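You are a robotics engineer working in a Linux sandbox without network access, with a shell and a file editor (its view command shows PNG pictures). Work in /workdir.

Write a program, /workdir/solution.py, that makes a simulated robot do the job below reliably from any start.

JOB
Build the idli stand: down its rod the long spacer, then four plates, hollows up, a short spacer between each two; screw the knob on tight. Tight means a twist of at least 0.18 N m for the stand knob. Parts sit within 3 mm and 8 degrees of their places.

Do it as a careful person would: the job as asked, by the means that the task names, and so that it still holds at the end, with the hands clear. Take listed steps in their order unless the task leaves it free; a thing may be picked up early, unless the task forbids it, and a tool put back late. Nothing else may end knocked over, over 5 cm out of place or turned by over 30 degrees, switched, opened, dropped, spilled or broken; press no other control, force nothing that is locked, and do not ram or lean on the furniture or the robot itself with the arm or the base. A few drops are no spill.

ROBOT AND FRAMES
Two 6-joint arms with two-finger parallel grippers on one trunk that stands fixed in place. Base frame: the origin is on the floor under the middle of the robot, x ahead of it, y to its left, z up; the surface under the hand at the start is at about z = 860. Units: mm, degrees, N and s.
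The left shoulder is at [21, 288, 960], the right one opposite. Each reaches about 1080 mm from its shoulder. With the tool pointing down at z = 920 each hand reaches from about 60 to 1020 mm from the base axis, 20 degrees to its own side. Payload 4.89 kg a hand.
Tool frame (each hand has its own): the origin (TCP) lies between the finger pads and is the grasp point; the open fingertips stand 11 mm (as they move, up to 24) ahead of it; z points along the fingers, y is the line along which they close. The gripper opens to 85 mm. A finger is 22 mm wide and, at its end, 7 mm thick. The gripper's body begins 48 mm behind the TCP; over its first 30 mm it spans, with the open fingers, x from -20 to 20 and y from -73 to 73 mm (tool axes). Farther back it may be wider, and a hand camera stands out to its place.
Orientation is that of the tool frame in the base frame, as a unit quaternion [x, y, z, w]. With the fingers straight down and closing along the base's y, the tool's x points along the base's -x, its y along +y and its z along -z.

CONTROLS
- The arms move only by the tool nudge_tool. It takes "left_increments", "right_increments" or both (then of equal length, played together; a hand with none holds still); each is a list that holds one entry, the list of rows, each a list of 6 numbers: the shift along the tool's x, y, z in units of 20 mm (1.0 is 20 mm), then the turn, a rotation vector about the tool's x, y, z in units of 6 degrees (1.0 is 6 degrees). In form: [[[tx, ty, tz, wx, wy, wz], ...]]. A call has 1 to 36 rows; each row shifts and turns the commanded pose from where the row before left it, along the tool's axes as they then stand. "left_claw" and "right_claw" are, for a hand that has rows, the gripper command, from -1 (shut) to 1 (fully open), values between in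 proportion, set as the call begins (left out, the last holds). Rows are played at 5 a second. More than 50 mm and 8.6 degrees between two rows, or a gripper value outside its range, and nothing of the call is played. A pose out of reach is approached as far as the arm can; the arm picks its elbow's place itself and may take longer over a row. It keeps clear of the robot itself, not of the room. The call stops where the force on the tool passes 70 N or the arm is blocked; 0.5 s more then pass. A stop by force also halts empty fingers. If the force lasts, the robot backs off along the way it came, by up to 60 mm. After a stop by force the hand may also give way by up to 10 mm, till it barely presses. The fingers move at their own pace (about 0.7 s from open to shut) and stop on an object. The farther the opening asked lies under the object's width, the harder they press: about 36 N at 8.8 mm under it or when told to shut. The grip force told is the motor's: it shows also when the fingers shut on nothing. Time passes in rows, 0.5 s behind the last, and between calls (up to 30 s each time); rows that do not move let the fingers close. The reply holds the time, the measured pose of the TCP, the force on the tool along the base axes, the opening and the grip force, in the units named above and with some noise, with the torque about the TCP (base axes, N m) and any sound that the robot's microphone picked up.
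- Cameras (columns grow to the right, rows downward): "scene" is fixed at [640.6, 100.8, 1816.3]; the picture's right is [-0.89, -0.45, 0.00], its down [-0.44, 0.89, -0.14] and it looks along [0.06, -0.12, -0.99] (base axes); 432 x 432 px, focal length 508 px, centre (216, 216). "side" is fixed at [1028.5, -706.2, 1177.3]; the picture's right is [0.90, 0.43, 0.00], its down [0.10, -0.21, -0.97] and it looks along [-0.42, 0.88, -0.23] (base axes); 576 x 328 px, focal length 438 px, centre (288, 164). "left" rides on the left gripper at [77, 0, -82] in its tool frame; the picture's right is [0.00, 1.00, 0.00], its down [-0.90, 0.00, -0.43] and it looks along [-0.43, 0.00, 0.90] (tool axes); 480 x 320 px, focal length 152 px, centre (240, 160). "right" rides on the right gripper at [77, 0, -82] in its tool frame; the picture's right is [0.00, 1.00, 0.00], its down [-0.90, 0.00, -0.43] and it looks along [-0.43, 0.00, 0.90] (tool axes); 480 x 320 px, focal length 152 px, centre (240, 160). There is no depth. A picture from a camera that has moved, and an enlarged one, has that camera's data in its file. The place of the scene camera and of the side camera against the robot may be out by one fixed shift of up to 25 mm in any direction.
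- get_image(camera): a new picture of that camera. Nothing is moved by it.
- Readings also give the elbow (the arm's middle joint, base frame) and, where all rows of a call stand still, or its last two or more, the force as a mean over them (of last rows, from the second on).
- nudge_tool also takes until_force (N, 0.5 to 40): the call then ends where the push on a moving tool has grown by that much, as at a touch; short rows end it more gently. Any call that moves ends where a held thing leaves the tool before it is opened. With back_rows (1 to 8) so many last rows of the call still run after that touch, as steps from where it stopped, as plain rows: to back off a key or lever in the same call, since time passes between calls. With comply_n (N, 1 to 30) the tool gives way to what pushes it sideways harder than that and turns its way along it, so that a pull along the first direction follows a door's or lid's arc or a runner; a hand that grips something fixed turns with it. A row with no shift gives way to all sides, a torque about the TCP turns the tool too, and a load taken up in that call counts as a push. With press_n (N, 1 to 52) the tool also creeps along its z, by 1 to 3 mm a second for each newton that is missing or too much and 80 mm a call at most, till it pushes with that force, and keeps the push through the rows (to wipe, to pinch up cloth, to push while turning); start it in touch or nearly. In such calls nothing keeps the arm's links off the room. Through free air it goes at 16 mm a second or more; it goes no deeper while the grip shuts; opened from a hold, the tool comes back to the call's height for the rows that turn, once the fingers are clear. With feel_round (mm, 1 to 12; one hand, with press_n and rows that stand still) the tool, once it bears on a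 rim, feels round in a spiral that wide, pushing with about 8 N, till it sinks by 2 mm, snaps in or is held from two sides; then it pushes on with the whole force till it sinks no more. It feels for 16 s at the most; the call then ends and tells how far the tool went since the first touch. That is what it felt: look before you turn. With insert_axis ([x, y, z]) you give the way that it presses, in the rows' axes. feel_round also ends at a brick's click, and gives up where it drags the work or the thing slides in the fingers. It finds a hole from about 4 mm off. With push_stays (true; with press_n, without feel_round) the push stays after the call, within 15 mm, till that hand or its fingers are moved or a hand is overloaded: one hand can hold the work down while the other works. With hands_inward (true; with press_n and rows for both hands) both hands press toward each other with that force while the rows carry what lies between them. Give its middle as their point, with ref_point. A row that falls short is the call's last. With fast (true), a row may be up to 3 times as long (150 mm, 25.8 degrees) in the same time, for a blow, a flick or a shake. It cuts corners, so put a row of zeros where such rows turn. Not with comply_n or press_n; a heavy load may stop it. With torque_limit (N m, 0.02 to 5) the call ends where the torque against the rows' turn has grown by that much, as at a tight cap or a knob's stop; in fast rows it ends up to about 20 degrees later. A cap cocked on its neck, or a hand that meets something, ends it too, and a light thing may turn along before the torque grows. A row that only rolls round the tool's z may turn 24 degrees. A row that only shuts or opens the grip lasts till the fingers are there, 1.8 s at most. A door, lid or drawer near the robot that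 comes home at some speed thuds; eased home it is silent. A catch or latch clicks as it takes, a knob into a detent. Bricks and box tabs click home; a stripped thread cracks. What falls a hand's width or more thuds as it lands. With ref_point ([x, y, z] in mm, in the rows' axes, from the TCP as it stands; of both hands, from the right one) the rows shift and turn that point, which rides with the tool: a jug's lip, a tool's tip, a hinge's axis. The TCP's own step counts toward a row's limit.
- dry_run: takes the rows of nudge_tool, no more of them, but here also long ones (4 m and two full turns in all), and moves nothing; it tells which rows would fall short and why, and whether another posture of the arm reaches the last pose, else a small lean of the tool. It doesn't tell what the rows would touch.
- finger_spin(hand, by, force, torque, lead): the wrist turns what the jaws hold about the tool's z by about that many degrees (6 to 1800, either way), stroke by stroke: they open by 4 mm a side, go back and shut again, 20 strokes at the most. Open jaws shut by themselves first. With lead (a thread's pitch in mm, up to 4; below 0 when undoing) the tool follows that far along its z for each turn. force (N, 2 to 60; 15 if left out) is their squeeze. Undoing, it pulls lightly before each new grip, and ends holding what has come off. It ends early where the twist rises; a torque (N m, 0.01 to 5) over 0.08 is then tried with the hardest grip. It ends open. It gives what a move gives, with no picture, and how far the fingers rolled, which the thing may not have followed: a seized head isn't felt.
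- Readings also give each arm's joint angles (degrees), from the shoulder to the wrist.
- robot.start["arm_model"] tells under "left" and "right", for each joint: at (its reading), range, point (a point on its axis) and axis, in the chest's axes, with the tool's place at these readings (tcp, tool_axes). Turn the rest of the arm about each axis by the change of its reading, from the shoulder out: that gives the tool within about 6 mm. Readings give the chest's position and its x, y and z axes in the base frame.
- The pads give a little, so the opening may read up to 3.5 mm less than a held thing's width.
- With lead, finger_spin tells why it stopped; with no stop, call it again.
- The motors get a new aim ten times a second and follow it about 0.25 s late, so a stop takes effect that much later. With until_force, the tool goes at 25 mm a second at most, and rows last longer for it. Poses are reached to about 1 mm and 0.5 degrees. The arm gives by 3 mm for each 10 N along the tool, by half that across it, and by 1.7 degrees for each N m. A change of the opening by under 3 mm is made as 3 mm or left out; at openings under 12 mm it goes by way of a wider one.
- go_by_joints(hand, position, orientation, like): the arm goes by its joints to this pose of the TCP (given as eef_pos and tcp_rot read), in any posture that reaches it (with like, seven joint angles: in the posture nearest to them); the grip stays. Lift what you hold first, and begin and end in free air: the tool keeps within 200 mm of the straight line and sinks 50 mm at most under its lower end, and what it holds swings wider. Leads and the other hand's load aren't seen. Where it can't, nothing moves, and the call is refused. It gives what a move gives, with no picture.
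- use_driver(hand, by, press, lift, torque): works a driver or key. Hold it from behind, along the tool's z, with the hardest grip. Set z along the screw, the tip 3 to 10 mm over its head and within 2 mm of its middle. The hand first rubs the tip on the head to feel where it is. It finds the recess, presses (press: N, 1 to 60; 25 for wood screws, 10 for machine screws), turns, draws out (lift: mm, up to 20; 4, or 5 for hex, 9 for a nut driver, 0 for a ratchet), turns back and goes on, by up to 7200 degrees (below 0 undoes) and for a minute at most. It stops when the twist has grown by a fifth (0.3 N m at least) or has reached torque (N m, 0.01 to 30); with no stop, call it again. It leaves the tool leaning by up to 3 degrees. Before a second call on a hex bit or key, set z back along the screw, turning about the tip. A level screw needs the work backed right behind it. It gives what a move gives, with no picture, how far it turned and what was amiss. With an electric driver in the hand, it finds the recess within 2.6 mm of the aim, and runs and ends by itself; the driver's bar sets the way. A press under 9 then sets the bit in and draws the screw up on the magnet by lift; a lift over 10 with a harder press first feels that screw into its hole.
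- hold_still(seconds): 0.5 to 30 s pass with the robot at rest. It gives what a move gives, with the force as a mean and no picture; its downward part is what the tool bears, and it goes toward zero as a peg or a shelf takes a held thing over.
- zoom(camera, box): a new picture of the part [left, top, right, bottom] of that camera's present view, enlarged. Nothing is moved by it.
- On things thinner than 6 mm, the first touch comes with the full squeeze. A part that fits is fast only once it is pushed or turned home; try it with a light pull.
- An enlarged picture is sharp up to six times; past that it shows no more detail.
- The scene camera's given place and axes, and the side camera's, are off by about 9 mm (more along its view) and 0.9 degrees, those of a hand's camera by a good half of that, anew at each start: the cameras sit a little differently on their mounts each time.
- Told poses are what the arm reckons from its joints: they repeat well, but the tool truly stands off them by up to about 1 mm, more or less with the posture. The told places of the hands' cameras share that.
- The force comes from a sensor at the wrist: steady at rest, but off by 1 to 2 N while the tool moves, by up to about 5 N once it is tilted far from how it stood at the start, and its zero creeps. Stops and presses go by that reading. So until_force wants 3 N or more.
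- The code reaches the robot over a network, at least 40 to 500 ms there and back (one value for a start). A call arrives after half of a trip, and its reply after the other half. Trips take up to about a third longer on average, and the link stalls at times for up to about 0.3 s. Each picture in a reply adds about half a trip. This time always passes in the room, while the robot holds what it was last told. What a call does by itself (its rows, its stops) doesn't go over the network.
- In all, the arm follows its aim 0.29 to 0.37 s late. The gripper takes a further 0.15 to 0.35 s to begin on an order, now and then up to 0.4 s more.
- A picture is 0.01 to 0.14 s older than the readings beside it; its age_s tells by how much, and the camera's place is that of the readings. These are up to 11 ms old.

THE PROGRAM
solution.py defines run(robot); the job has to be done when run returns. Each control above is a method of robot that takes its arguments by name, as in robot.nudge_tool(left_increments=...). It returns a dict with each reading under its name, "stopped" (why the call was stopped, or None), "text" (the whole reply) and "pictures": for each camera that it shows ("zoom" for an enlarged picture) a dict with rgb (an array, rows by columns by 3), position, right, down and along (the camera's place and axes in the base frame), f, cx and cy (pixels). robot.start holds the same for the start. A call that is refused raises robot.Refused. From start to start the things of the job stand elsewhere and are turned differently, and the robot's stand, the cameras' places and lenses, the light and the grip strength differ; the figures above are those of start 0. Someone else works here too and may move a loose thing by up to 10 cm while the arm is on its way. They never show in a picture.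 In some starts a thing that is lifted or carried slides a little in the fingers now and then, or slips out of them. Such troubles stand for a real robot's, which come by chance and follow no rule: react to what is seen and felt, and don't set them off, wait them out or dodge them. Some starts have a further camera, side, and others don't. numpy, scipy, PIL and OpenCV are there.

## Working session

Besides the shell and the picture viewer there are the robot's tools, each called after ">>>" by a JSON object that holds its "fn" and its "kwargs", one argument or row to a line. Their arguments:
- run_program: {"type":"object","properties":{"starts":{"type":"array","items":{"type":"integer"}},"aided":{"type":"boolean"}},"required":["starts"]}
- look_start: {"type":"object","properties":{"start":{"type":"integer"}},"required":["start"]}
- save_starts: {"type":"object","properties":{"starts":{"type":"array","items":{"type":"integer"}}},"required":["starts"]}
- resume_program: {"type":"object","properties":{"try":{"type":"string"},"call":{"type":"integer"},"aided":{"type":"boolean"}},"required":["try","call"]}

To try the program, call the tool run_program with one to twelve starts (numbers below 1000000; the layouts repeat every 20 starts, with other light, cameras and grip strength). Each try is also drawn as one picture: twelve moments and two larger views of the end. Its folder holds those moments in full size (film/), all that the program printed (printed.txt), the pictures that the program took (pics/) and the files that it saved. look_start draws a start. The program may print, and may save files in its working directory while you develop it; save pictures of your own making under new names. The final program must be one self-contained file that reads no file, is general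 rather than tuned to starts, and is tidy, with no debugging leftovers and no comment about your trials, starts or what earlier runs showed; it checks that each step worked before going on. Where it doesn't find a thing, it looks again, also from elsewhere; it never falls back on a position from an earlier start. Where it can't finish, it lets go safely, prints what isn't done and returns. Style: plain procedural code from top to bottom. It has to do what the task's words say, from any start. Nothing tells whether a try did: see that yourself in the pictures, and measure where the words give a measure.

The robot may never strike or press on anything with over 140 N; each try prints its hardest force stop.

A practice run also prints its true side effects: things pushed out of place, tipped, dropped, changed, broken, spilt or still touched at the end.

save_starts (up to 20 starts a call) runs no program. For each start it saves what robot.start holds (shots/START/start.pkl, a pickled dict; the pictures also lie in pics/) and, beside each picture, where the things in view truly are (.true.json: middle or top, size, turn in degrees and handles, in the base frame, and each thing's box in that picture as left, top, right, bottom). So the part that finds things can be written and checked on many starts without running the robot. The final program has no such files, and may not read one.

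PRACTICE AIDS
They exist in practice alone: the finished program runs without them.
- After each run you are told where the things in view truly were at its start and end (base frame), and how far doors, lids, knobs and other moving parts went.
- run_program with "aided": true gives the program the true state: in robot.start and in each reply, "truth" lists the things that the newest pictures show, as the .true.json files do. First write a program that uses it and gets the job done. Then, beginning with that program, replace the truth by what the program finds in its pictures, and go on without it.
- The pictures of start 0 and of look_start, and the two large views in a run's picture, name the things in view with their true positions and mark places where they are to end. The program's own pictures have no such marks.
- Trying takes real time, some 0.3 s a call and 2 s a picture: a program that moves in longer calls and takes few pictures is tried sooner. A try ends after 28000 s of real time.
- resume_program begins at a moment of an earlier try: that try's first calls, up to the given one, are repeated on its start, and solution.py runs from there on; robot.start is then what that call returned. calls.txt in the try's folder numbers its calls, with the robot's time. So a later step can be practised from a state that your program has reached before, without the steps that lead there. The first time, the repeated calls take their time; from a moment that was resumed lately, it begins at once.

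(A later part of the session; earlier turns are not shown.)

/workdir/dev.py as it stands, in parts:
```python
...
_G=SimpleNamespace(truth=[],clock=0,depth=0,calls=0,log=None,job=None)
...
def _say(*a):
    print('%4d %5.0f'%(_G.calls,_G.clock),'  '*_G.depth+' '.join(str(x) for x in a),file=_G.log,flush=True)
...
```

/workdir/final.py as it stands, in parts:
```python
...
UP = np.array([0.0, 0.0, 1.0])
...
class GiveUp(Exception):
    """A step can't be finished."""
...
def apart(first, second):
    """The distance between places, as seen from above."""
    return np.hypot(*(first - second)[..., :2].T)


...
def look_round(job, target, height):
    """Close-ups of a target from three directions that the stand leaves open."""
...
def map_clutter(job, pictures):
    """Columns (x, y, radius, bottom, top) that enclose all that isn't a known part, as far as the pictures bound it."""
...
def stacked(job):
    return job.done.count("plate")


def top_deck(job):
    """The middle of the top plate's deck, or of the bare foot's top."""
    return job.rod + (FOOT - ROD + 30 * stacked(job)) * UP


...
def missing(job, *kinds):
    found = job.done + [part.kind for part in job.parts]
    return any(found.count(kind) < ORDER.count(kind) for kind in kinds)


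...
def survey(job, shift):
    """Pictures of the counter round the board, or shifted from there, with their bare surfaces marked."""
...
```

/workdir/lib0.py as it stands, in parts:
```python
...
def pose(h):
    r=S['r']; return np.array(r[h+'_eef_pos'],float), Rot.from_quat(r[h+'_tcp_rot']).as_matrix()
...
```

>>> {"fn": "run_program", "kwargs": {
  "starts": [325,327,329,331,333,335,330,336],
  "aided": true
}}

```text
start 325: the program ran to its end; ended at 1452 s after 645 calls; force stops 0; side effects: none; picture: runs/034_start325/film.png
truly, at the start (base frame, mm): long spacer middle [625.0, 110.0, 881.0], turned -90.0 degrees; idli plate middle [600.0, 375.0, 880.0], turned -90.0 degrees; short spacer middle [565.0, 50.0, 875.0], turned -90.0 degrees; idli plate middle [760.0, 410.0, 880.0], turned -7.0 degrees; short spacer middle [582.0, 1.0, 875.0], turned -5.0 degrees; idli plate middle [750.0, 200.0, 880.0], turned -40.0 degrees; short spacer middle [565.0, 110.0, 875.0], turned -90.0 degrees; idli plate middle [768.0, 11.0, 880.0], turned 91.0 degrees; stand knob middle [626.0, -57.0, 882.0], turned 119.0 degrees; coconut half middle [590.0, -240.0, 885.0], turned -90.0 degrees; peanut meal bowl middle [550.0, -340.0, 879.0], turned -90.0 degrees; coconut scraper crank middle [810.0, -177.0, 970.0], turned to 0.0 degrees (shut 0.0, open 360.0); idli stand foot middle [600.0, 200.0, 944.0], turned -90.0 degrees; blue parts board middle [675.0, 200.0, 864.0], turned -90.0 degrees
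truly, at the end (base frame, mm): long spacer middle [601.0, 201.0, 893.0], turned -104.0 degrees; idli plate middle [601.0, 201.0, 940.0], turned 86.0 degrees; short spacer middle [601.0, 201.0, 959.0], turned 89.0 degrees; idli plate middle [601.0, 201.0, 1000.0], turned -172.0 degrees; short spacer middle [601.0, 201.0, 989.0], turned -3.0 degrees; idli plate middle [601.0, 200.0, 910.0], turned -94.0 degrees; short spacer middle [601.0, 200.0, 929.0], turned 100.0 degrees; idli plate middle [601.0, 200.0, 970.0], turned 134.0 degrees; stand knob middle [601.0, 200.0, 1026.0], turned 106.0 degrees; peanut meal bowl middle [550.0, -340.0, 879.0], turned -90.0 degrees; spice box lid middle [650.0, -530.0, 932.0], turned -90.0 degrees; round spice box middle [650.0, -530.0, 888.0], turned -90.0 degrees; coconut half middle [590.0, -240.0, 885.0], turned -90.0 degrees; rolling pin middle [700.0, 535.0, 879.0], turned -90.0 degrees
truly, parts that move: coconut scraper crank turns from 0 (shut) to 360 (open) degrees: 0 at the start, 0 to 0 on the way, 0 at the end; lime press lever turns from 0 (shut) to 100 (open) degrees: 100 at the start, 100 to 100 on the way, 100 at the end; coffee mill crank turns from 0 (shut) to 360 (open) degrees: 0 at the start, 0 to 0 on the way, 0 at the end; puri press lid turns from 0 (shut) to 100 (open) degrees: 100 at the start, 100 to 100 on the way, 100 at the end
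The stand is built; its knob took a twist of 0.33 N m.
cpu 67

start 327: the program ran to its end; ended at 1572 s after 762 calls; force stops 0; side effects: none; picture: runs/034_start327/film.png
truly, at the start (base frame, mm): long spacer middle [725.0, 10.0, 881.0], turned -90.0 degrees; idli plate middle [700.0, 275.0, 880.0], turned -90.0 degrees; short spacer middle [650.0, -64.0, 875.0], turned 167.0 degrees; idli plate middle [850.0, 275.0, 880.0], turned -65.0 degrees; short spacer middle [647.0, -97.0, 875.0], turned 82.0 degrees; idli plate middle [850.0, 100.0, 880.0], turned -40.0 degrees; short spacer middle [665.0, 10.0, 875.0], turned -90.0 degrees; idli plate middle [850.0, -75.0, 880.0], turned -15.0 degrees; stand knob middle [614.0, 45.0, 874.0], turned 67.0 degrees; idli stand foot middle [700.0, 100.0, 944.0], turned -90.0 degrees; blue parts board middle [775.0, 100.0, 864.0], turned -90.0 degrees; rolling pin middle [800.0, 435.0, 879.0], turned -90.0 degrees; coconut half middle [690.0, -340.0, 885.0], turned -90.0 degrees; round rolling board middle [735.0, 600.0, 877.0], turned -90.0 degrees; peanut meal bowl middle [650.0, -440.0, 879.0], turned -90.0 degrees; third top prep drawer middle [490.0, 235.0, 717.0], slid to 0.0 (shut 0.0, open 290.0)
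truly, at the end (base frame, mm): long spacer middle [701.0, 100.0, 893.0], turned -88.0 degrees; idli plate middle [701.0, 100.0, 940.0], turned -99.0 degrees; short spacer middle [701.0, 100.0, 959.0], turned -176.0 degrees; idli plate middle [701.0, 100.0, 1000.0], turned -109.0 degrees; short spacer middle [701.0, 100.0, 989.0], turned 98.0 degrees; idli plate middle [701.0, 100.0, 910.0], turned -67.0 degrees; short spacer middle [701.0, 100.0, 929.0], turned -78.0 degrees; idli plate middle [701.0, 100.0, 970.0], turned -50.0 degrees; stand knob middle [701.0, 100.0, 1026.0], turned 141.0 degrees; peanut meal bowl middle [650.0, -440.0, 879.0], turned -90.0 degrees; coconut half middle [690.0, -340.0, 885.0], turned -90.0 degrees
truly, parts that move: third top prep drawer slides from 0 (shut) to 290 (open) mm: 0 at the start, 0 to 0 on the way, 0 at the end; coconut scraper crank turns from 0 (shut) to 360 (open) degrees: 0 at the start, 0 to 0 on the way, 0 at the end; second top prep drawer slides from 0 (shut) to 290 (open) mm: 0 at the start, 0 to 0 on the way, 0 at the end; lime press lever turns from 0 (shut) to 100 (open) degrees: 100 at the start, 100 to 100 on the way, 100 at the end; coffee mill crank turns from 0 (shut) to 360 (open) degrees: 0 at the start, 0 to 0 on the way, 0 at the end; puri press lid turns from 0 (shut) to 100 (open) degrees: 100 at the start, 100 to 100 on the way, 100 at the end; third middle prep drawer slides from 0 (shut) to 290 (open) mm: 0 at the start, 0 to 0 on the way, 0 at the end
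The stand is built; its knob took a twist of 0.30 N m.
cpu 75

start 329: the program ran to its end; ended at 1788 s after 797 calls; force stops 0; side effects: none; picture: runs/034_start329/film.png
truly, at the start (base frame, mm): long spacer middle [615.0, -38.0, 881.0], turned 110.0 degrees; idli plate middle [600.0, 225.0, 880.0], turned -90.0 degrees; short spacer middle [565.0, -100.0, 875.0], turned -90.0 degrees; idli plate middle [750.0, 225.0, 880.0], turned -65.0 degrees; short spacer middle [565.0, -160.0, 875.0], turned -90.0 degrees; idli plate middle [750.0, 50.0, 880.0], turned -40.0 degrees; short spacer middle [552.0, -34.0, 875.0], turned 115.0 degrees; idli plate middle [750.0, -125.0, 880.0], turned -15.0 degrees; stand knob middle [514.0, -137.0, 874.0], turned 8.0 degrees; idli stand foot middle [600.0, 50.0, 944.0], turned -90.0 degrees; blue parts board middle [675.0, 50.0, 864.0], turned -90.0 degrees; coconut half middle [590.0, -390.0, 885.0], turned -90.0 degrees; peanut meal bowl middle [550.0, -490.0, 879.0], turned -90.0 degrees; rolling pin middle [700.0, 385.0, 879.0], turned -90.0 degrees; coconut scraper crank middle [810.0, -327.0, 970.0], turned to 0.0 degrees (shut 0.0, open 360.0)
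truly, at the end (base frame, mm): long spacer middle [601.0, 49.0, 893.0], turned 119.0 degrees; idli plate middle [601.0, 49.0, 910.0], turned -95.0 degrees; short spacer middle [601.0, 49.0, 959.0], turned 171.0 degrees; idli plate middle [588.0, 28.0, 1009.0], turned -96.0 degrees; short spacer middle [601.0, 49.0, 989.0], turned -8.0 degrees; idli plate middle [601.0, 49.0, 940.0], turned 52.0 degrees; short spacer middle [601.0, 49.0, 929.0], turned 126.0 degrees; idli plate middle [601.0, 49.0, 970.0], turned 18.0 degrees; stand knob middle [514.0, -137.0, 874.0], turned 8.0 degrees; peanut meal bowl middle [550.0, -490.0, 879.0], turned -90.0 degrees; coconut half middle [590.0, -390.0, 885.0], turned -90.0 degrees; round rolling board middle [635.0, 550.0, 877.0], turned -90.0 degrees; spice box lid middle [650.0, -680.0, 932.0], turned -90.0 degrees; rolling pin middle [700.0, 385.0, 879.0], turned -90.0 degrees
truly, parts that move: coconut scraper crank turns from 0 (shut) to 360 (open) degrees: 0 at the start, 0 to 0 on the way, 0 at the end; lime press lever turns from 0 (shut) to 100 (open) degrees: 100 at the start, 100 to 100 on the way, 100 at the end; coffee mill crank turns from 0 (shut) to 360 (open) degrees: 0 at the start, 0 to 0 on the way, 0 at the end; puri press lid turns from 0 (shut) to 100 (open) degrees: 100 at the start, 100 to 100 on the way, 100 at the end
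Not finished: the stand was not found. Still to be put on: plate, knob.
cpu 65

start 331: the program ran to its end; ended at 1587 s after 578 calls; force stops 0; side effects: none; picture: runs/034_start331/film.png
truly, at the start (base frame, mm): long spacer middle [775.0, 10.0, 881.0], turned -90.0 degrees; idli plate middle [750.0, 275.0, 880.0], turned -90.0 degrees; short spacer middle [715.0, -50.0, 875.0], turned -90.0 degrees; idli plate middle [900.0, 275.0, 880.0], turned -65.0 degrees; short spacer middle [715.0, -110.0, 875.0], turned -90.0 degrees; idli plate middle [900.0, 100.0, 880.0], turned -40.0 degrees; short spacer middle [733.0, -4.0, 875.0], turned 104.0 degrees; idli plate middle [900.0, -75.0, 880.0], turned -15.0 degrees; stand knob middle [767.0, -155.0, 882.0], turned 76.0 degrees; coconut half middle [740.0, -340.0, 885.0], turned -90.0 degrees; idli stand foot middle [750.0, 100.0, 944.0], turned -90.0 degrees; peanut meal bowl middle [700.0, -440.0, 879.0], turned -90.0 degrees; blue parts board middle [825.0, 100.0, 864.0], turned -90.0 degrees; coconut scraper crank middle [960.0, -277.0, 970.0], turned to 0.0 degrees (shut 0.0, open 360.0)
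truly, at the end (base frame, mm): long spacer middle [750.0, 100.0, 893.0], turned -80.0 degrees; idli plate middle [751.0, 275.0, 880.0], turned -91.0 degrees; short spacer middle [715.0, -50.0, 875.0], turned -90.0 degrees; idli plate middle [900.0, 275.0, 880.0], turned -65.0 degrees; short spacer middle [715.0, -110.0, 875.0], turned -90.0 degrees; idli plate middle [685.0, 162.0, 882.0], turned -62.0 degrees; short spacer middle [733.0, -4.0, 875.0], turned 104.0 degrees; idli plate middle [900.0, -75.0, 880.0], turned -15.0 degrees; stand knob middle [767.0, -155.0, 882.0], turned 76.0 degrees; peanut meal bowl middle [700.0, -440.0, 879.0], turned -90.0 degrees
truly, parts that move: coconut scraper crank turns from 0 (shut) to 360 (open) degrees: 0 at the start, 0 to 0 on the way, 0 at the end; lime press lever turns from 0 (shut) to 100 (open) degrees: 100 at the start, 100 to 100 on the way, 100 at the end; coffee mill crank turns from 0 (shut) to 360 (open) degrees: 0 at the start, 0 to 0 on the way, 0 at the end; puri press lid turns from 0 (shut) to 100 (open) degrees: 100 at the start, 100 to 100 on the way, 100 at the end
Not finished: the plate lies where no hand can take it. Still to be put on: plate, short spacer, plate, short spacer, plate, short spacer, plate, knob.
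cpu 195

start 333: the program ran to its end; ended at 3149 s after 1458 calls; force stops 0; side effects: none; picture: runs/034_start333/film.png
truly, at the start (base frame, mm): long spacer middle [625.0, -90.0, 881.0], turned -90.0 degrees; idli plate middle [600.0, 175.0, 880.0], turned -90.0 degrees; short spacer middle [565.0, -150.0, 875.0], turned -90.0 degrees; idli plate middle [750.0, 175.0, 880.0], turned -65.0 degrees; short spacer middle [553.0, -203.0, 875.0], turned 101.0 degrees; idli plate middle [750.0, 0.0, 880.0], turned -40.0 degrees; short spacer middle [553.0, -77.0, 875.0], turned -56.0 degrees; idli plate middle [750.0, -175.0, 880.0], turned -15.0 degrees; stand knob middle [619.0, -238.0, 882.0], turned -151.0 degrees; coconut scraper crank middle [810.0, -377.0, 970.0], turned to 0.0 degrees (shut 0.0, open 360.0); coconut half middle [590.0, -440.0, 885.0], turned -90.0 degrees; idli stand foot middle [600.0, 0.0, 944.0], turned -90.0 degrees; peanut meal bowl middle [550.0, -540.0, 879.0], turned -90.0 degrees; blue parts board middle [675.0, 0.0, 864.0], turned -90.0 degrees; spice box lid middle [650.0, -730.0, 932.0], turned -90.0 degrees; coffee mill crank middle [930.0, -160.0, 974.0], turned to 0.0 degrees (shut 0.0, open 360.0)
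truly, at the end (base frame, mm): long spacer middle [599.0, -1.0, 893.0], turned -68.0 degrees; idli plate middle [599.0, -1.0, 910.0], turned -144.0 degrees; short spacer middle [599.0, -1.0, 959.0], turned -106.0 degrees; idli plate middle [599.0, -1.0, 940.0], turned -99.0 degrees; short spacer middle [599.0, -1.0, 989.0], turned 100.0 degrees; idli plate middle [599.0, -1.0, 970.0], turned -169.0 degrees; short spacer middle [599.0, -1.0, 929.0], turned -67.0 degrees; idli plate middle [677.0, 8.0, 911.0], turned -16.0 degrees; stand knob middle [619.0, -238.0, 882.0], turned -151.0 degrees; coconut half middle [590.0, -440.0, 885.0], turned -90.0 degrees; peanut meal bowl middle [550.0, -540.0, 879.0], turned -90.0 degrees; round rolling board middle [635.0, 500.0, 877.0], turned -90.0 degrees; oil bowl middle [550.0, 675.0, 880.0], turned -90.0 degrees
truly, parts that move: coconut scraper crank turns from 0 (shut) to 360 (open) degrees: 0 at the start, 0 to 0 on the way, 0 at the end; coffee mill crank turns from 0 (shut) to 360 (open) degrees: 0 at the start, 0 to 0 on the way, 0 at the end; lime press lever turns from 0 (shut) to 100 (open) degrees: 100 at the start, 100 to 100 on the way, 100 at the end; puri press lid turns from 0 (shut) to 100 (open) degrees: 100 at the start, 100 to 100 on the way, 100 at the end
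Not finished: the plate lies where no hand can take it. Still to be put on: plate, knob.
cpu 577

start 335: the program ran to its end; ended at 1559 s after 732 calls; force stops 0; side effects: none; picture: runs/034_start335/film.png
truly, at the start (base frame, mm): long spacer middle [605.0, -72.0, 881.0], turned 11.0 degrees; idli plate middle [600.0, 175.0, 880.0], turned -90.0 degrees; short spacer middle [565.0, -150.0, 875.0], turned -90.0 degrees; idli plate middle [750.0, 175.0, 880.0], turned -65.0 degrees; short spacer middle [565.0, -210.0, 875.0], turned -90.0 degrees; idli plate middle [750.0, 0.0, 880.0], turned -40.0 degrees; short spacer middle [565.0, -90.0, 875.0], turned -90.0 degrees; idli plate middle [750.0, -175.0, 880.0], turned -15.0 degrees; stand knob middle [474.0, -255.0, 874.0], turned -30.0 degrees; coconut half middle [590.0, -440.0, 885.0], turned -90.0 degrees; idli stand foot middle [600.0, 0.0, 944.0], turned -90.0 degrees; peanut meal bowl middle [550.0, -540.0, 879.0], turned -90.0 degrees; blue parts board middle [675.0, 0.0, 864.0], turned -90.0 degrees; coconut scraper crank middle [810.0, -377.0, 970.0], turned to 0.0 degrees (shut 0.0, open 360.0); rolling pin middle [700.0, 335.0, 879.0], turned -90.0 degrees; spice box lid middle [650.0, -730.0, 932.0], turned -90.0 degrees
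truly, at the end (base frame, mm): long spacer middle [600.0, -2.0, 893.0], turned 41.0 degrees; idli plate middle [600.0, -1.0, 940.0], turned -76.0 degrees; short spacer middle [600.0, -1.0, 959.0], turned -27.0 degrees; idli plate middle [600.0, -1.0, 1000.0], turned -32.0 degrees; short spacer middle [600.0, -1.0, 989.0], turned 101.0 degrees; idli plate middle [600.0, -2.0, 910.0], turned -15.0 degrees; short spacer middle [600.0, -2.0, 929.0], turned -92.0 degrees; idli plate middle [600.0, -1.0, 970.0], turned -24.0 degrees; stand knob middle [600.0, -2.0, 1026.0], turned -68.0 degrees; coconut half middle [590.0, -440.0, 885.0], turned -90.0 degrees; peanut meal bowl middle [550.0, -540.0, 879.0], turned -90.0 degrees; round rolling board middle [635.0, 500.0, 877.0], turned -90.0 degrees; oil bowl middle [550.0, 675.0, 880.0], turned -90.0 degrees
truly, parts that move: coconut scraper crank turns from 0 (shut) to 360 (open) degrees: 0 at the start, 0 to 0 on the way, 0 at the end; coffee mill crank turns from 0 (shut) to 360 (open) degrees: 0 at the start, 0 to 0 on the way, 0 at the end; lime press lever turns from 0 (shut) to 100 (open) degrees: 100 at the start, 100 to 100 on the way, 100 at the end; puri press lid turns from 0 (shut) to 100 (open) degrees: 100 at the start, 100 to 100 on the way, 100 at the end
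The stand is built; its knob took a twist of 0.30 N m.
cpu 76

start 330: the program ran to its end; ended at 1936 s after 957 calls; force stops 0; side effects: none; picture: runs/034_start330/film.png
truly, at the start (base frame, mm): long spacer middle [625.0, 60.0, 881.0], turned -90.0 degrees; idli plate middle [600.0, 325.0, 880.0], turned -90.0 degrees; short spacer middle [565.0, 0.0, 875.0], turned -90.0 degrees; idli plate middle [750.0, 325.0, 880.0], turned -65.0 degrees; short spacer middle [565.0, -60.0, 875.0], turned -90.0 degrees; idli plate middle [750.0, 150.0, 880.0], turned -40.0 degrees; short spacer middle [546.0, 72.0, 875.0], turned -67.0 degrees; idli plate middle [750.0, -25.0, 880.0], turned -15.0 degrees; stand knob middle [510.0, -2.0, 874.0], turned 44.0 degrees; coconut half middle [590.0, -290.0, 885.0], turned -90.0 degrees; coconut scraper crank middle [810.0, -227.0, 970.0], turned to 0.0 degrees (shut 0.0, open 360.0); rolling pin middle [700.0, 485.0, 879.0], turned -90.0 degrees; peanut meal bowl middle [550.0, -390.0, 879.0], turned -90.0 degrees; idli stand foot middle [600.0, 150.0, 944.0], turned -90.0 degrees; blue parts board middle [675.0, 150.0, 864.0], turned -90.0 degrees; round rolling board middle [635.0, 650.0, 877.0], turned -90.0 degrees
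truly, at the end (base frame, mm): long spacer middle [601.0, 151.0, 893.0], turned 9.0 degrees; idli plate middle [600.0, 326.0, 880.0], turned -90.0 degrees; short spacer middle [565.0, 0.0, 875.0], turned -90.0 degrees; idli plate middle [750.0, 325.0, 880.0], turned -65.0 degrees; short spacer middle [565.0, -60.0, 875.0], turned -90.0 degrees; idli plate middle [598.0, 269.0, 892.0], turned -60.0 degrees; short spacer middle [546.0, 72.0, 875.0], turned -67.0 degrees; idli plate middle [750.0, -25.0, 880.0], turned -15.0 degrees; stand knob middle [510.0, -2.0, 874.0], turned 44.0 degrees; peanut meal bowl middle [550.0, -390.0, 879.0], turned -90.0 degrees; spice box lid middle [650.0, -580.0, 932.0], turned -90.0 degrees; coconut half middle [590.0, -290.0, 885.0], turned -90.0 degrees; round spice box middle [650.0, -580.0, 888.0], turned -90.0 degrees; rolling pin middle [700.0, 485.0, 879.0], turned -90.0 degrees; round rolling board middle [635.0, 650.0, 877.0], turned -90.0 degrees
truly, parts that move: coconut scraper crank turns from 0 (shut) to 360 (open) degrees: 0 at the start, 0 to 0 on the way, 0 at the end; lime press lever turns from 0 (shut) to 100 (open) degrees: 100 at the start, 100 to 100 on the way, 100 at the end; third top prep drawer slides from 0 (shut) to 290 (open) mm: 0 at the start, 0 to 0 on the way, 0 at the end; coffee mill crank turns from 0 (shut) to 360 (open) degrees: 0 at the start, 0 to 0 on the way, 0 at the end; puri press lid turns from 0 (shut) to 100 (open) degrees: 100 at the start, 100 to 100 on the way, 100 at the end
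Not finished: the plate could not be put on. Still to be put on: plate, short spacer, plate, short spacer, plate, short spacer, plate, knob.
cpu 354

start 336: the program ran to its end; ended at 2739 s after 1259 calls; force stops 0; side effects: none; picture: runs/034_start336/film.png
truly, at the start (base frame, mm): long spacer middle [613.0, 42.0, 881.0], turned 0.0 degrees; idli plate middle [600.0, 325.0, 880.0], turned -90.0 degrees; short spacer middle [578.0, 11.0, 875.0], turned 66.0 degrees; idli plate middle [750.0, 325.0, 880.0], turned -65.0 degrees; short spacer middle [565.0, -60.0, 875.0], turned -90.0 degrees; idli plate middle [750.0, 150.0, 880.0], turned -40.0 degrees; short spacer middle [565.0, 60.0, 875.0], turned -90.0 degrees; idli plate middle [750.0, -25.0, 880.0], turned -15.0 degrees; stand knob middle [542.0, -174.0, 874.0], turned -38.0 degrees; coconut half middle [590.0, -290.0, 885.0], turned -90.0 degrees; idli stand foot middle [600.0, 150.0, 944.0], turned -90.0 degrees; peanut meal bowl middle [550.0, -390.0, 879.0], turned -90.0 degrees; coconut scraper crank middle [810.0, -227.0, 970.0], turned to 0.0 degrees (shut 0.0, open 360.0); blue parts board middle [675.0, 150.0, 864.0], turned -90.0 degrees; rolling pin middle [700.0, 485.0, 879.0], turned -90.0 degrees
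truly, at the end (base frame, mm): long spacer middle [600.0, 150.0, 893.0], turned 96.0 degrees; idli plate middle [542.0, 206.0, 910.0], turned -129.0 degrees; short spacer middle [600.0, 150.0, 959.0], turned -6.0 degrees; idli plate middle [600.0, 150.0, 970.0], turned -95.0 degrees; short spacer middle [600.0, 150.0, 989.0], turned -98.0 degrees; idli plate middle [600.0, 150.0, 910.0], turned -71.0 degrees; short spacer middle [600.0, 150.0, 929.0], turned 108.0 degrees; idli plate middle [600.0, 150.0, 940.0], turned 35.0 degrees; stand knob middle [542.0, -174.0, 874.0], turned -38.0 degrees; peanut meal bowl middle [550.0, -390.0, 879.0], turned -90.0 degrees; spice box lid middle [650.0, -580.0, 932.0], turned -90.0 degrees; coconut half middle [590.0, -290.0, 885.0], turned -90.0 degrees; round spice box middle [650.0, -580.0, 888.0], turned -90.0 degrees; rolling pin middle [700.0, 485.0, 879.0], turned -90.0 degrees; round rolling board middle [635.0, 650.0, 877.0], turned -90.0 degrees
truly, parts that move: coconut scraper crank turns from 0 (shut) to 360 (open) degrees: 0 at the start, 0 to 0 on the way, 0 at the end; lime press lever turns from 0 (shut) to 100 (open) degrees: 100 at the start, 100 to 100 on the way, 100 at the end; coffee mill crank turns from 0 (shut) to 360 (open) degrees: 0 at the start, 0 to 0 on the way, 0 at the end; puri press lid turns from 0 (shut) to 100 (open) degrees: 100 at the start, 100 to 100 on the way, 100 at the end
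Not finished: no plate was found. Still to be put on: plate, knob.
cpu 564
```

```bash
cd /workdir && for s in 329 331 333 330 336; do echo == $s; grep -E "FUZZ drop|STOP|shift_part|fit_plate.*fit[1-9]|fit_plate.*fit0\.[6-9]|plan_|reach_round =|in_hand =" runs/034_start$s/log.txt | awk '/FUZZ/{f=1} f' | grep -v "plan_threading.*(<" | cut -c1-190 | tail -n 14; done; python - <<'E'
from PIL import Image
ims=[]
for s in (329,331,333,330,336):
    im=Image.open(f'/workdir/runs/034_start{s}/film.png'); ims.append(im.crop((120,600,520,1000)))
W=Image.new('RGB',(1200,800))
for i,im in enumerate(ims): W.paste(im,(400*(i%3),400*(i//3)))
W.save('/workdir/v/fz.png')
E
```

```text
== 329
 277   634   < reach_round = True  
 286   651   < in_hand = [-14.6  -0.1  28.3]  
 308   713   < reach_round = True  
 316   728   < in_hand = [-12.6  -0.2  26. ]  
 336   783   < reach_round = True  
 345   800   < in_hand = [-14.7  -0.   28.2]  
 365   856   < reach_round = True  
 373   871   < in_hand = [-12.9  -0.1  26. ]  
 394   925   < reach_round = True  
 403   943   < in_hand = [-14.5  -1.4  28.3]  
 422   992   < reach_round = True  
 430  1009   < in_hand = [-16.2  -0.2  31. ]  
 453  1066   < reach_round = True  
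 457  1080   !! FUZZ drop plate [ 587.8   27.7 1084.5   60.    45. ]
== 331
 164   440   !! FUZZ drop plate [ 686.1  169.  1084.9  -60.    45. ]
 250   650       - fit_plate [899.9 274.6 859.9] = plate@[899.9 274.2 880.5] lean0.3 fit1.61 (err[-0.1 -0.8  0.5] T0)  
 259   679       - fit_plate [900.  -74.6 859.9] = plate@[900.  -74.7 881.1] lean0.3 fit1.72 (err[0.  0.3 1.1] T0)  
 268   706       - fit_plate [749.6 274.6 859.9] = plate@[750.2 274.6 880.7] lean0.0 fit1.59 (err[-0.8 -0.4  0.7] T0)  
 577  1576       - fit_plate [1103.6 -622.6  859.9] = plate@[1136.5 -586.6  894.2] lean18.3 fit0.75 (err[ 236.5 -511.6   14.2] T0)  
 577  1576 > shift_part  plate@[1136.5 -586.6  894.2] lean18.3 fit0.75 (err[ 236.5 -511.6   14.2] T0)
 577  1576   - plan_shift plate@[1136.5 -586.6  894.2] lean18.3 fit0.75 (err[ 236.5 -511.6   14.2] T0) = None  
== 333
1179  2575       - fit_plate [396.  222.  860.1] = plate@[396.3 226.  872.6] lean0.0 fit1.83 (err[0.3 0.  0.6] T0)  
1179  2575 < shift_part = None  
1187  2597   < reach_round = True  
1196  2613   < in_hand = [-14.5  -0.3  28.1]  
1215  2654   < reach_round = True  
1223  2667   < in_hand = [-16.3  -0.1  31.1]  
1242  2708   < reach_round = True  
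1251  2723   < in_hand = [-13.2   0.1  27.6]  
1272  2767   < reach_round = True  
1280  2780   < in_hand = [-14.8  -0.1  28.2]  
1347  2883     - fit_plate [692.    4.  860.1] = plate@[677.2   7.3 908.9] lean16.1 fit0.69 (err[ 0.2 -0.7 -2.1] T17)  5s
1457  3140     - fit_plate [692.    8.  860.1] = plate@[676.9   7.5 908.9] lean15.6 fit0.85 (err[-0.1 -0.5 -2.1] T17)  6s
1457  3140 > shift_part  plate@[676.9   7.5 908.9] lean15.6 fit0.85 (err[-0.1 -0.5 -2.1] T17)
1457  3140   - plan_shift plate@[676.9   7.5 908.9] lean15.6 fit0.85 (err[-0.1 -0.5 -2.1] T17) = None  
== 330
 825  1678   < reach_round = False  
 834  1691     - fit_plate [600.2 325.7 860.2] = plate@[600.2 325.7 881. ] lean0.3 fit1.02 (err[ 0.2 -0.3  1. ] T0)  5s
 845  1719   < reach_round = False  
 855  1738     - fit_plate [600.2 325.7 860.2] = plate@[600.4 325.8 880.5] lean0.1 fit1.02 (err[ 0.4 -0.2  0.5] T0)  4s
 865  1761   < reach_round = False  
 874  1774     - fit_plate [600.4 325.8 860.2] = plate@[600.4 325.8 880.5] lean0.3 fit1.04 (err[ 0.4 -0.2  0.5] T0)  5s
 884  1796   < reach_round = False  
 893  1809     - fit_plate [600.4 325.8 860.2] = plate@[600.2 325.8 880.8] lean1.0 fit1.00 (err[ 0.2 -0.2  0.8] T0)  5s
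 903  1834   < reach_round = False  
 912  1849     - fit_plate [600.2 325.8 860.2] = plate@[600.2 325.8 880.7] lean0.3 fit1.03 (err[ 0.2 -0.2  0.7] T0)  4s
 922  1873   < reach_round = False  
 931  1886     - fit_plate [600.2 325.8 860.2] = plate@[600.2 325.7 880.5] lean0.4 fit1.01 (err[ 0.2 -0.3  0.5] T0)  5s
 941  1907   < reach_round = False  
 950  1920     - fit_plate [600.2 325.7 860.2] = plate@[600.2 325.8 881. ] lean0.6 fit1.03 (err[ 0.2 -0.2  1. ] T0)  6s
== 336
 225   480   !! FUZZ drop plate [ 557.8  197.8 1084.5  -60.    45. ]
 297   596       - fit_plate [750.3 324.1 859.4] = plate@[750.1 323.8 880.2] lean0.6 fit1.53 (err[ 0.1 -1.2  0.2] T0)  
 306   622       - fit_plate [749.7 -25.  859.4] = plate@[749.5 -24.6 879.7] lean0.3 fit1.74 (err[-0.5  0.4 -0.3] T0)  
 694  1517   < reach_round = True  
 703  1533   < in_hand = [-14.1  -0.2  28. ]  
 724  1582   < reach_round = True  
 732  1594   < in_hand = [-12.1  -0.2  25.7]  
 752  1642   < reach_round = True  
 761  1655   < in_hand = [-15.3   0.1  28.2]  
 781  1700   < reach_round = True  
 789  1714   < in_hand = [-12.   -0.   26.9]  
 858  1822     - fit_plate [524.  221.  859.4] = plate@[542.  203.  903.4] lean13.6 fit0.68 (err[ 0.  -3.  -6.6] T16)  5s
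1128  2410     - fit_plate [526.  219.  859.4] = plate@[541.9 203.2 902.8] lean13.3 fit0.66 (err[-0.1 -2.8 -7.2] T16)  6s
```

View /workdir/v/fz.png

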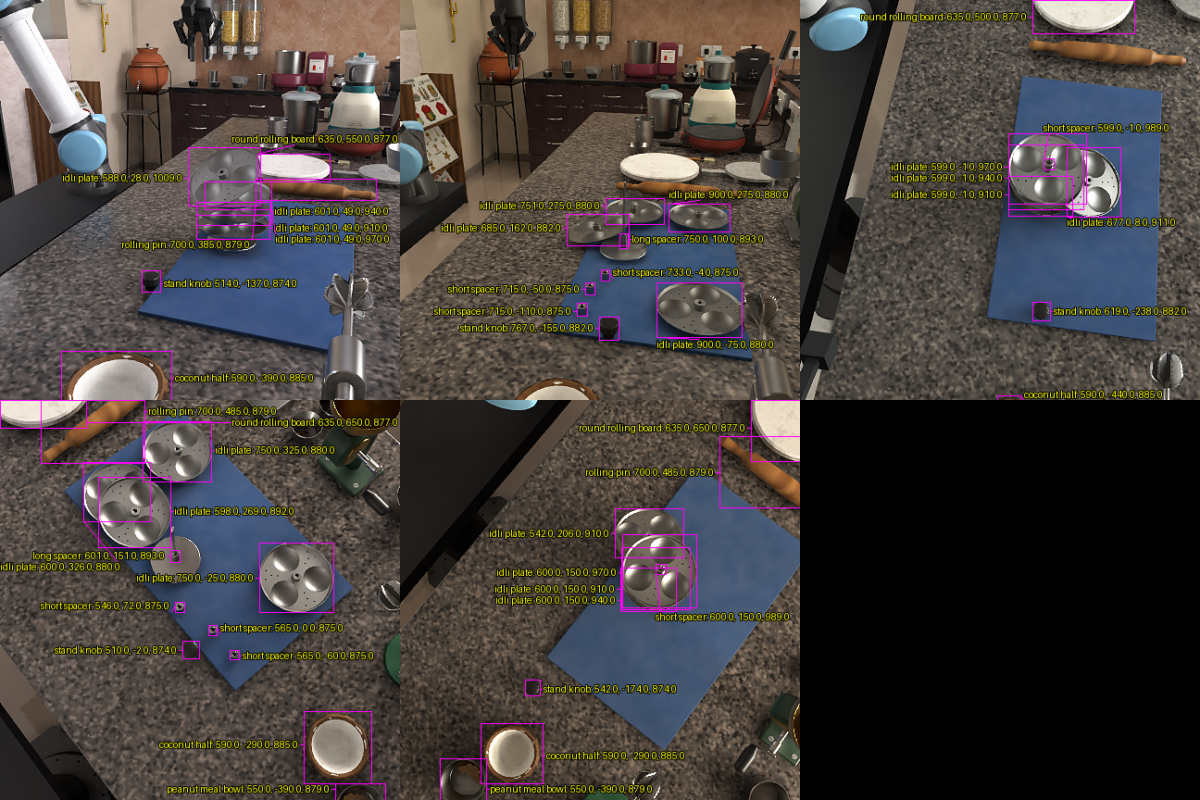

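```bash
cd /workdir && cp -r src src_v6 && cat resume_hook.txt; cat ld.py; for s in 031_start301 034_start329 034_start331 034_start333 034_start330 034_start336; do echo == $s; grep -E "FUZZ|calibrate" runs/$s/log.txt | cut -c1-150; done; wc -l src/*
```

```text
_MODEL= {'left': {'point': [[60.0, 420.0, 0.0]]}, 'right': {'point': [[60.0, -420.0, 0.0]]}}

_make_arm,_put_on,_run2=make_arm,put_on,run
def make_arm(robot,name):
    arm=_make_arm(robot,name); y=arm.axes[:,1]
    h=np.degrees(np.arctan2(y[1],y[0]))+90; h=arm.side*((arm.side*h+10)%360-10)
    arm.pose[3:]=h,np.degrees(np.arctan2(arm.axes[:,2]@direction(h),-arm.axes[2,2])); return arm
def put_on(job,kind):
    if len(job.done)>=_SKIP: _put_on(job,kind)
def run(robot):
    r=robot.hold_still(seconds=0.5); st=dict(r); st['arm_model']=_MODEL; st['chest position']=[0,0,960.]
    st['pictures']={n:robot.get_image(camera=n)['pictures'][n] for n in ('left','right')}
    R=_Robot(robot); R.start=st; _G.log=open('log.txt','w'); _run(R); print('cpu %.0f'%_time.process_time())

import pickle,glob,time,sys,os
for _f in sorted(glob.glob('src/[a-z]_*.py')): exec(open(_f).read())
np.set_printoptions(precision=2,suppress=True,linewidth=200)
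KIND={'stand knob':'knob','long spacer':'long spacer','short spacer':'short spacer','idli plate':'plate','idli stand foot':'foot'}
def tilt_of(a): return np.degrees(np.arccos(np.clip(a[2],-1,1)))
def draw(pic,part,col=(255,0,0),k=1,im=None):
    im=cv2.resize(pic['rgb'],None,fx=k,fy=k,interpolation=cv2.INTER_CUBIC) if im is None else im
    eye=pic['position']-part.middle; eye/=np.linalg.norm(eye); s=np.cross(part.axis,eye+1e-6); s/=np.linalg.norm(s)
    A=np.array([np.cross(s,part.axis),s,part.axis])
    P=edges_seen(part.kind,3*round(np.degrees(np.arccos(part.axis@eye))/3))[0]@A+part.middle
    for u,v in project(pic,P)*k: cv2.circle(im,(int(u),int(v)),0 if k==1 else 1,col,-1)
    return im
import json,re
from PIL import Image
def loadpic(f,lens=None):
    j=json.load(open(f[:-4]+'.json')); p={k:(np.array(v) if isinstance(v,list) else v) for k,v in j.items()}
    p['rgb']=np.array(Image.open(f).convert('RGB')); return p if lens is None else with_lens(p,np.array(lens))
def runinfo(d):
    t=open(d+'/log.txt').read(); lens={};cs=[]
    for n,l,c in re.findall(r'calibrate (\w+) = None (\[.*\]) ([\d.]+)',t): lens[n]=eval(l); cs.append(float(c))
    m=re.search(r'trace_board \(pic,pic\) = True \(array\((\[.*?\])\)',t); mid=np.array(eval(m.group(1)))
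    fs=[f for f in sorted(glob.glob(d+'/pics/*.png'),key=lambda f:int(os.path.basename(f).split('_')[0])) if re.search('(left|right).png',f) and '/000_' not in f]
    pics=[loadpic(f,lens[f.split('_')[-1][:-4]]) for f in fs]
    job=SimpleNamespace(span=540,counter=np.mean(cs),middle=mid,done=[],parts=[],rod=None)
    return job,pics,lens
== 031_start301
  21    36   - calibrate left = None [4.15, 6.99, -0.13, 0.01, -0.53, -0.19] 859.75 2s
  36    60   - calibrate right = None [-5.19, 4.59, -7.29, -0.1, -0.24, 0.25] 860.23 2s
 155   412   !! FUZZ drop plate [ 874.4   35.8 1085.4   41.5   45. ]
 157   418   !! FUZZ after at[ 874.4   35.6 1086.3] F[ 0.6  0.3 -0.3] Tz-0.04 op0.0 G19.4
 483  1313   !! FUZZ drop plate [ 714.5   90.1 1085.   -60.    45. ]
 485  1319   !! FUZZ after at[ 714.8   89.7 1085.3] F[ 0.4 -0.6 -1.6] Tz0.01 op0.0 G19.7
== 034_start329
  21    37   - calibrate left = None [-1.5, -0.96, 0.93, -0.47, 0.15, -0.32] 859.49 2s
  36    62   - calibrate right = None [0.54, 7.6, 3.5, 0.19, -0.23, -0.18] 859.67 2s
 142   321   !! FUZZ drop plate [ 515.   140.3 1084.6  -60.    45. ]
 144   327   !! FUZZ after at[ 515.2  140.  1084.6] F[ 0.3 -1.6  2.7] Tz0.08 op0.0 G26.4
 457  1080   !! FUZZ drop plate [ 587.8   27.7 1084.5   60.    45. ]
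 459  1085   !! FUZZ after at[ 587.2   28.4 1084.3] F[-1.3 -0.4  0.4] Tz-0.11 op0.0 G23.3
== 034_start331
  21    35   - calibrate left = None [-1.92, -4.44, 4.88, -0.59, -0.04, 0.16] 859.70 
  36    58   - calibrate right = None [-5.64, 6.64, -2.75, 0.34, -0.11, 0.47] 860.13 2s
 164   440   !! FUZZ drop plate [ 686.1  169.  1084.9  -60.    45. ]
 166   445   !! FUZZ after at[ 686.1  169.  1084.6] F[ 0.6  0.  -0.5] Tz0.02 op0.0 G24.0
== 034_start333
  21    29   - calibrate left = None [-0.24, 1.44, 2.61, -0.0, 0.04, 0.5] 859.93 2s
  36    48   - calibrate right = None [2.53, 1.95, -7.72, -0.28, 0.54, 0.1] 860.35 2s
 146   272   !! FUZZ drop plate [ 634.8  -49.5 1085.2   48.9   45. ]
 148   277   !! FUZZ after at[ 634.8  -49.6 1085.5] F[ 1.5 -1.1  1.4] Tz0.22 op0.0 G18.2
 708  1533   !! FUZZ drop plate [ 664.5   25.1 1085.3  -87.6   45. ]
 710  1538   !! FUZZ after at[ 664.9   24.9 1085.8] F[ 1.9 -0.8 -0.1] Tz-0.23 op0.0 G19.0
== 034_start330
  21    29   - calibrate left = None [2.85, 0.52, -4.75, -0.28, 0.21, -0.51] 860.30 2s
  36    48   - calibrate right = None [2.4, -5.19, 0.16, -0.16, 0.08, 0.35] 860.18 2s
 157   307   !! FUZZ drop plate [ 592.8  265.7 1085.3  -56.5   45. ]
 159   311   !! FUZZ after at[ 592.9  265.6 1085.7] F[-0.3 -0.2  0. ] Tz0.04 op0.0 G18.3
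== 034_start336
  21    30   - calibrate left = None [1.09, -0.89, -11.65, -0.32, -0.15, -0.25] 859.38 2s
  36    50   - calibrate right = None [0.51, 0.39, 3.21, -0.24, -0.13, 0.18] 859.35 2s
 225   480   !! FUZZ drop plate [ 557.8  197.8 1084.5  -60.    45. ]
 227   485   !! FUZZ after at[ 557.5  198.1 1084.8] F[ 1.7 -1.5  0.2] Tz-0.01 op0.0 G34.5
  287 src/a_base.py
  164 src/b_map.py
  151 src/c_fit.py
  179 src/d_find.py
  268 src/e_plan.py
  309 src/f_act.py
    6 src/head.txt
 1364 total
```

```bash
cd /workdir && cat > hook_drop.txt <<'E'

_ALL={}
_take=take
def take(arm,box=None):
    p=_take(arm,box)
    for t in _G.truth: _ALL[(t['name'],)+tuple(np.round(np.array(t['centre'])/6).astype(int))]=t
    return p
_KIND={'stand knob':'knob','long spacer':'long spacer','short spacer':'short spacer','idli plate':'plate'}
_put_on3=_put_on
def _setup(job):
    drop=_DROP[0]
    pics=survey(job,np.array([0,0]))
    T=list(_ALL.values()); job.rod=np.array([t for t in T if t['name']=='idli stand foot'][0]['centre'])+[0,0,77.2]
    loose=[t for t in T if t['name'] in _KIND and apart(np.array(t['centre']),job.rod)>5]
    lost=min((t for t in loose if t['name']=='idli plate'),key=lambda t:apart(np.array(t['centre']),drop))
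    job.parts=[SimpleNamespace(kind=_KIND[t['name']],middle=np.array(t['centre'],float),axis=UP,fit=1.5,length=100,fallen=False) for t in loose if t is not lost]
    on=[t for t in T if t['name'] in _KIND and apart(np.array(t['centre']),job.rod)<=5]
    map_clutter(job,pics); _say('lost',lost,'on rod',len(on)); return lost,pics
_DROP=[]
_mk2=make_arm
def make_arm(robot,name):
    arm=_mk2(robot,name)
    if arm.pose[4]>30: _DROP.append(arm.pose[:3].copy())
    return arm
def put_on(job,kind):
    if len(job.done)==0:
        job.lost,job.pics=_setup(job)
        n=sum(1 for t in _ALL.values() if t['name']=='idli plate' and apart(np.array(t['centre']),job.rod)<=5)
        job.skip=_SKIP if _SKIP else 1+2*n
        _say('skip',job.skip)
    if len(job.done)<job.skip: return
    if len(job.done)==job.skip: _at_drop(job,_DROP[0])
    _put_on3(job,kind)
    if _ONLY and not any(p.fallen for p in job.parts) and not missing(job,'plate'): raise GiveUp('test over')
E
cat > hook_data.txt <<'E'
_SKIP=0;_ONLY=True
def _at_drop(job,drop):
    over=stacked(job) and apart(drop,job.rod)<110
    z=(top_deck(job)[2]+job.counter)/2+15 if over else job.counter+25
    pics=look_round(job,np.r_[drop[:2],z],270)
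    _pickle.dump(dict(pics=pics,drop=drop,lost=job.lost,job={k:v for k,v in vars(job).items() if k not in('arms','chance')}),open('drop.pkl','wb'))
    raise GiveUp('data')
E
cat final.py dev.py resume_hook.txt hook_drop.txt hook_data.txt > solution.py; python -m py_compile solution.py
```

```text
(no output)
```

>>> {"fn": "resume_program", "kwargs": {
  "try": "034_start330",
  "call": 159,
  "aided": true
}}

```text
start 330: the program ran to its end; ended at 370 s after 46 calls; force stops 0; side effects: none; picture: runs/035_start330/film.png
truly, at the start (base frame, mm): long spacer middle [625.0, 60.0, 881.0], turned -90.0 degrees; idli plate middle [600.0, 325.0, 880.0], turned -90.0 degrees; short spacer middle [565.0, 0.0, 875.0], turned -90.0 degrees; idli plate middle [750.0, 325.0, 880.0], turned -65.0 degrees; short spacer middle [565.0, -60.0, 875.0], turned -90.0 degrees; idli plate middle [750.0, 150.0, 880.0], turned -40.0 degrees; short spacer middle [546.0, 72.0, 875.0], turned -67.0 degrees; idli plate middle [750.0, -25.0, 880.0], turned -15.0 degrees; stand knob middle [510.0, -2.0, 874.0], turned 44.0 degrees; coconut half middle [590.0, -290.0, 885.0], turned -90.0 degrees; coconut scraper crank middle [810.0, -227.0, 970.0], turned to 0.0 degrees (shut 0.0, open 360.0); rolling pin middle [700.0, 485.0, 879.0], turned -90.0 degrees; peanut meal bowl middle [550.0, -390.0, 879.0], turned -90.0 degrees; idli stand foot middle [600.0, 150.0, 944.0], turned -90.0 degrees; blue parts board middle [675.0, 150.0, 864.0], turned -90.0 degrees; round rolling board middle [635.0, 650.0, 877.0], turned -90.0 degrees
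truly, at the end (base frame, mm): long spacer middle [601.0, 151.0, 893.0], turned 9.0 degrees; idli plate middle [600.0, 326.0, 880.0], turned -90.0 degrees; short spacer middle [565.0, 0.0, 875.0], turned -90.0 degrees; idli plate middle [750.0, 325.0, 880.0], turned -65.0 degrees; short spacer middle [565.0, -60.0, 875.0], turned -90.0 degrees; idli plate middle [598.0, 269.0, 892.0], turned -60.0 degrees; short spacer middle [546.0, 72.0, 875.0], turned -67.0 degrees; idli plate middle [750.0, -25.0, 880.0], turned -15.0 degrees; stand knob middle [510.0, -2.0, 874.0], turned 44.0 degrees; peanut meal bowl middle [550.0, -390.0, 879.0], turned -90.0 degrees; spice box lid middle [650.0, -580.0, 932.0], turned -90.0 degrees; coconut half middle [590.0, -290.0, 885.0], turned -90.0 degrees; round spice box middle [650.0, -580.0, 888.0], turned -90.0 degrees; rolling pin middle [700.0, 485.0, 879.0], turned -90.0 degrees; round rolling board middle [635.0, 650.0, 877.0], turned -90.0 degrees
truly, parts that move: coconut scraper crank turns from 0 (shut) to 360 (open) degrees: 0 at the start, 0 to 0 on the way, 0 at the end; third top prep drawer slides from 0 (shut) to 290 (open) mm: 0 at the start, 0 to 0 on the way, 0 at the end; coffee mill crank turns from 0 (shut) to 360 (open) degrees: 0 at the start, 0 to 0 on the way, 0 at the end; puri press lid turns from 0 (shut) to 100 (open) degrees: 100 at the start, 100 to 100 on the way, 100 at the end
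Not finished: data. Still to be put on: plate, short spacer, plate, short spacer, plate, short spacer, plate, knob.
cpu 6
```

>>> {"fn": "resume_program", "kwargs": {
  "try": "034_start331",
  "call": 166,
  "aided": true
}}

```text
start 331: the program ran to its end; ended at 520 s after 47 calls; force stops 0; side effects: none; picture: runs/036_start331/film.png
truly, at the start (base frame, mm): long spacer middle [775.0, 10.0, 881.0], turned -90.0 degrees; idli plate middle [750.0, 275.0, 880.0], turned -90.0 degrees; short spacer middle [715.0, -50.0, 875.0], turned -90.0 degrees; idli plate middle [900.0, 275.0, 880.0], turned -65.0 degrees; short spacer middle [715.0, -110.0, 875.0], turned -90.0 degrees; idli plate middle [900.0, 100.0, 880.0], turned -40.0 degrees; short spacer middle [733.0, -4.0, 875.0], turned 104.0 degrees; idli plate middle [900.0, -75.0, 880.0], turned -15.0 degrees; stand knob middle [767.0, -155.0, 882.0], turned 76.0 degrees; coconut half middle [740.0, -340.0, 885.0], turned -90.0 degrees; idli stand foot middle [750.0, 100.0, 944.0], turned -90.0 degrees; peanut meal bowl middle [700.0, -440.0, 879.0], turned -90.0 degrees; blue parts board middle [825.0, 100.0, 864.0], turned -90.0 degrees; coconut scraper crank middle [960.0, -277.0, 970.0], turned to 0.0 degrees (shut 0.0, open 360.0)
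truly, at the end (base frame, mm): long spacer middle [750.0, 100.0, 893.0], turned -80.0 degrees; idli plate middle [751.0, 275.0, 880.0], turned -91.0 degrees; short spacer middle [715.0, -50.0, 875.0], turned -90.0 degrees; idli plate middle [900.0, 275.0, 880.0], turned -65.0 degrees; short spacer middle [715.0, -110.0, 875.0], turned -90.0 degrees; idli plate middle [685.0, 162.0, 882.0], turned -62.0 degrees; short spacer middle [733.0, -4.0, 875.0], turned 104.0 degrees; idli plate middle [900.0, -75.0, 880.0], turned -15.0 degrees; stand knob middle [767.0, -155.0, 882.0], turned 76.0 degrees; peanut meal bowl middle [700.0, -440.0, 879.0], turned -90.0 degrees
truly, parts that move: coconut scraper crank turns from 0 (shut) to 360 (open) degrees: 0 at the start, 0 to 0 on the way, 0 at the end; lime press lever turns from 0 (shut) to 100 (open) degrees: 100 at the start, 100 to 100 on the way, 100 at the end; coffee mill crank turns from 0 (shut) to 360 (open) degrees: 0 at the start, 0 to 0 on the way, 0 at the end; puri press lid turns from 0 (shut) to 100 (open) degrees: 100 at the start, 100 to 100 on the way, 100 at the end
Not finished: data. Still to be put on: plate, short spacer, plate, short spacer, plate, short spacer, plate, knob.
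cpu 6
```

>>> {"fn": "resume_program", "kwargs": {
  "try": "034_start336",
  "call": 227,
  "aided": true
}}

```text
start 336: the program ran to its end; ended at 536 s after 39 calls; force stops 0; side effects: none; picture: runs/037_start336/film.png
truly, at the start (base frame, mm): long spacer middle [613.0, 42.0, 881.0], turned 0.0 degrees; idli plate middle [600.0, 325.0, 880.0], turned -90.0 degrees; short spacer middle [578.0, 11.0, 875.0], turned 66.0 degrees; idli plate middle [750.0, 325.0, 880.0], turned -65.0 degrees; short spacer middle [565.0, -60.0, 875.0], turned -90.0 degrees; idli plate middle [750.0, 150.0, 880.0], turned -40.0 degrees; short spacer middle [565.0, 60.0, 875.0], turned -90.0 degrees; idli plate middle [750.0, -25.0, 880.0], turned -15.0 degrees; stand knob middle [542.0, -174.0, 874.0], turned -38.0 degrees; coconut half middle [590.0, -290.0, 885.0], turned -90.0 degrees; idli stand foot middle [600.0, 150.0, 944.0], turned -90.0 degrees; peanut meal bowl middle [550.0, -390.0, 879.0], turned -90.0 degrees; coconut scraper crank middle [810.0, -227.0, 970.0], turned to 0.0 degrees (shut 0.0, open 360.0); blue parts board middle [675.0, 150.0, 864.0], turned -90.0 degrees; rolling pin middle [700.0, 485.0, 879.0], turned -90.0 degrees
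truly, at the end (base frame, mm): long spacer middle [601.0, 150.0, 893.0], turned 96.0 degrees; idli plate middle [540.0, 207.0, 904.0], turned -128.0 degrees; short spacer middle [578.0, 11.0, 875.0], turned 66.0 degrees; idli plate middle [750.0, 325.0, 880.0], turned -65.0 degrees; short spacer middle [565.0, -60.0, 875.0], turned -90.0 degrees; idli plate middle [600.0, 150.0, 910.0], turned -71.0 degrees; short spacer middle [600.0, 150.0, 929.0], turned 107.0 degrees; idli plate middle [750.0, -25.0, 880.0], turned -15.0 degrees; stand knob middle [542.0, -174.0, 874.0], turned -38.0 degrees; peanut meal bowl middle [550.0, -390.0, 879.0], turned -90.0 degrees; spice box lid middle [650.0, -580.0, 932.0], turned -90.0 degrees; coconut half middle [590.0, -290.0, 885.0], turned -90.0 degrees; round spice box middle [650.0, -580.0, 888.0], turned -90.0 degrees; rolling pin middle [700.0, 485.0, 879.0], turned -90.0 degrees; round rolling board middle [635.0, 650.0, 877.0], turned -90.0 degrees
truly, parts that move: coconut scraper crank turns from 0 (shut) to 360 (open) degrees: 0 at the start, 0 to 0 on the way, 0 at the end; lime press lever turns from 0 (shut) to 100 (open) degrees: 100 at the start, 100 to 100 on the way, 100 at the end; coffee mill crank turns from 0 (shut) to 360 (open) degrees: 0 at the start, 0 to 0 on the way, 0 at the end; puri press lid turns from 0 (shut) to 100 (open) degrees: 100 at the start, 100 to 100 on the way, 100 at the end
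Not finished: data. Still to be put on: plate, short spacer, plate, short spacer, plate, knob.
cpu 5
```

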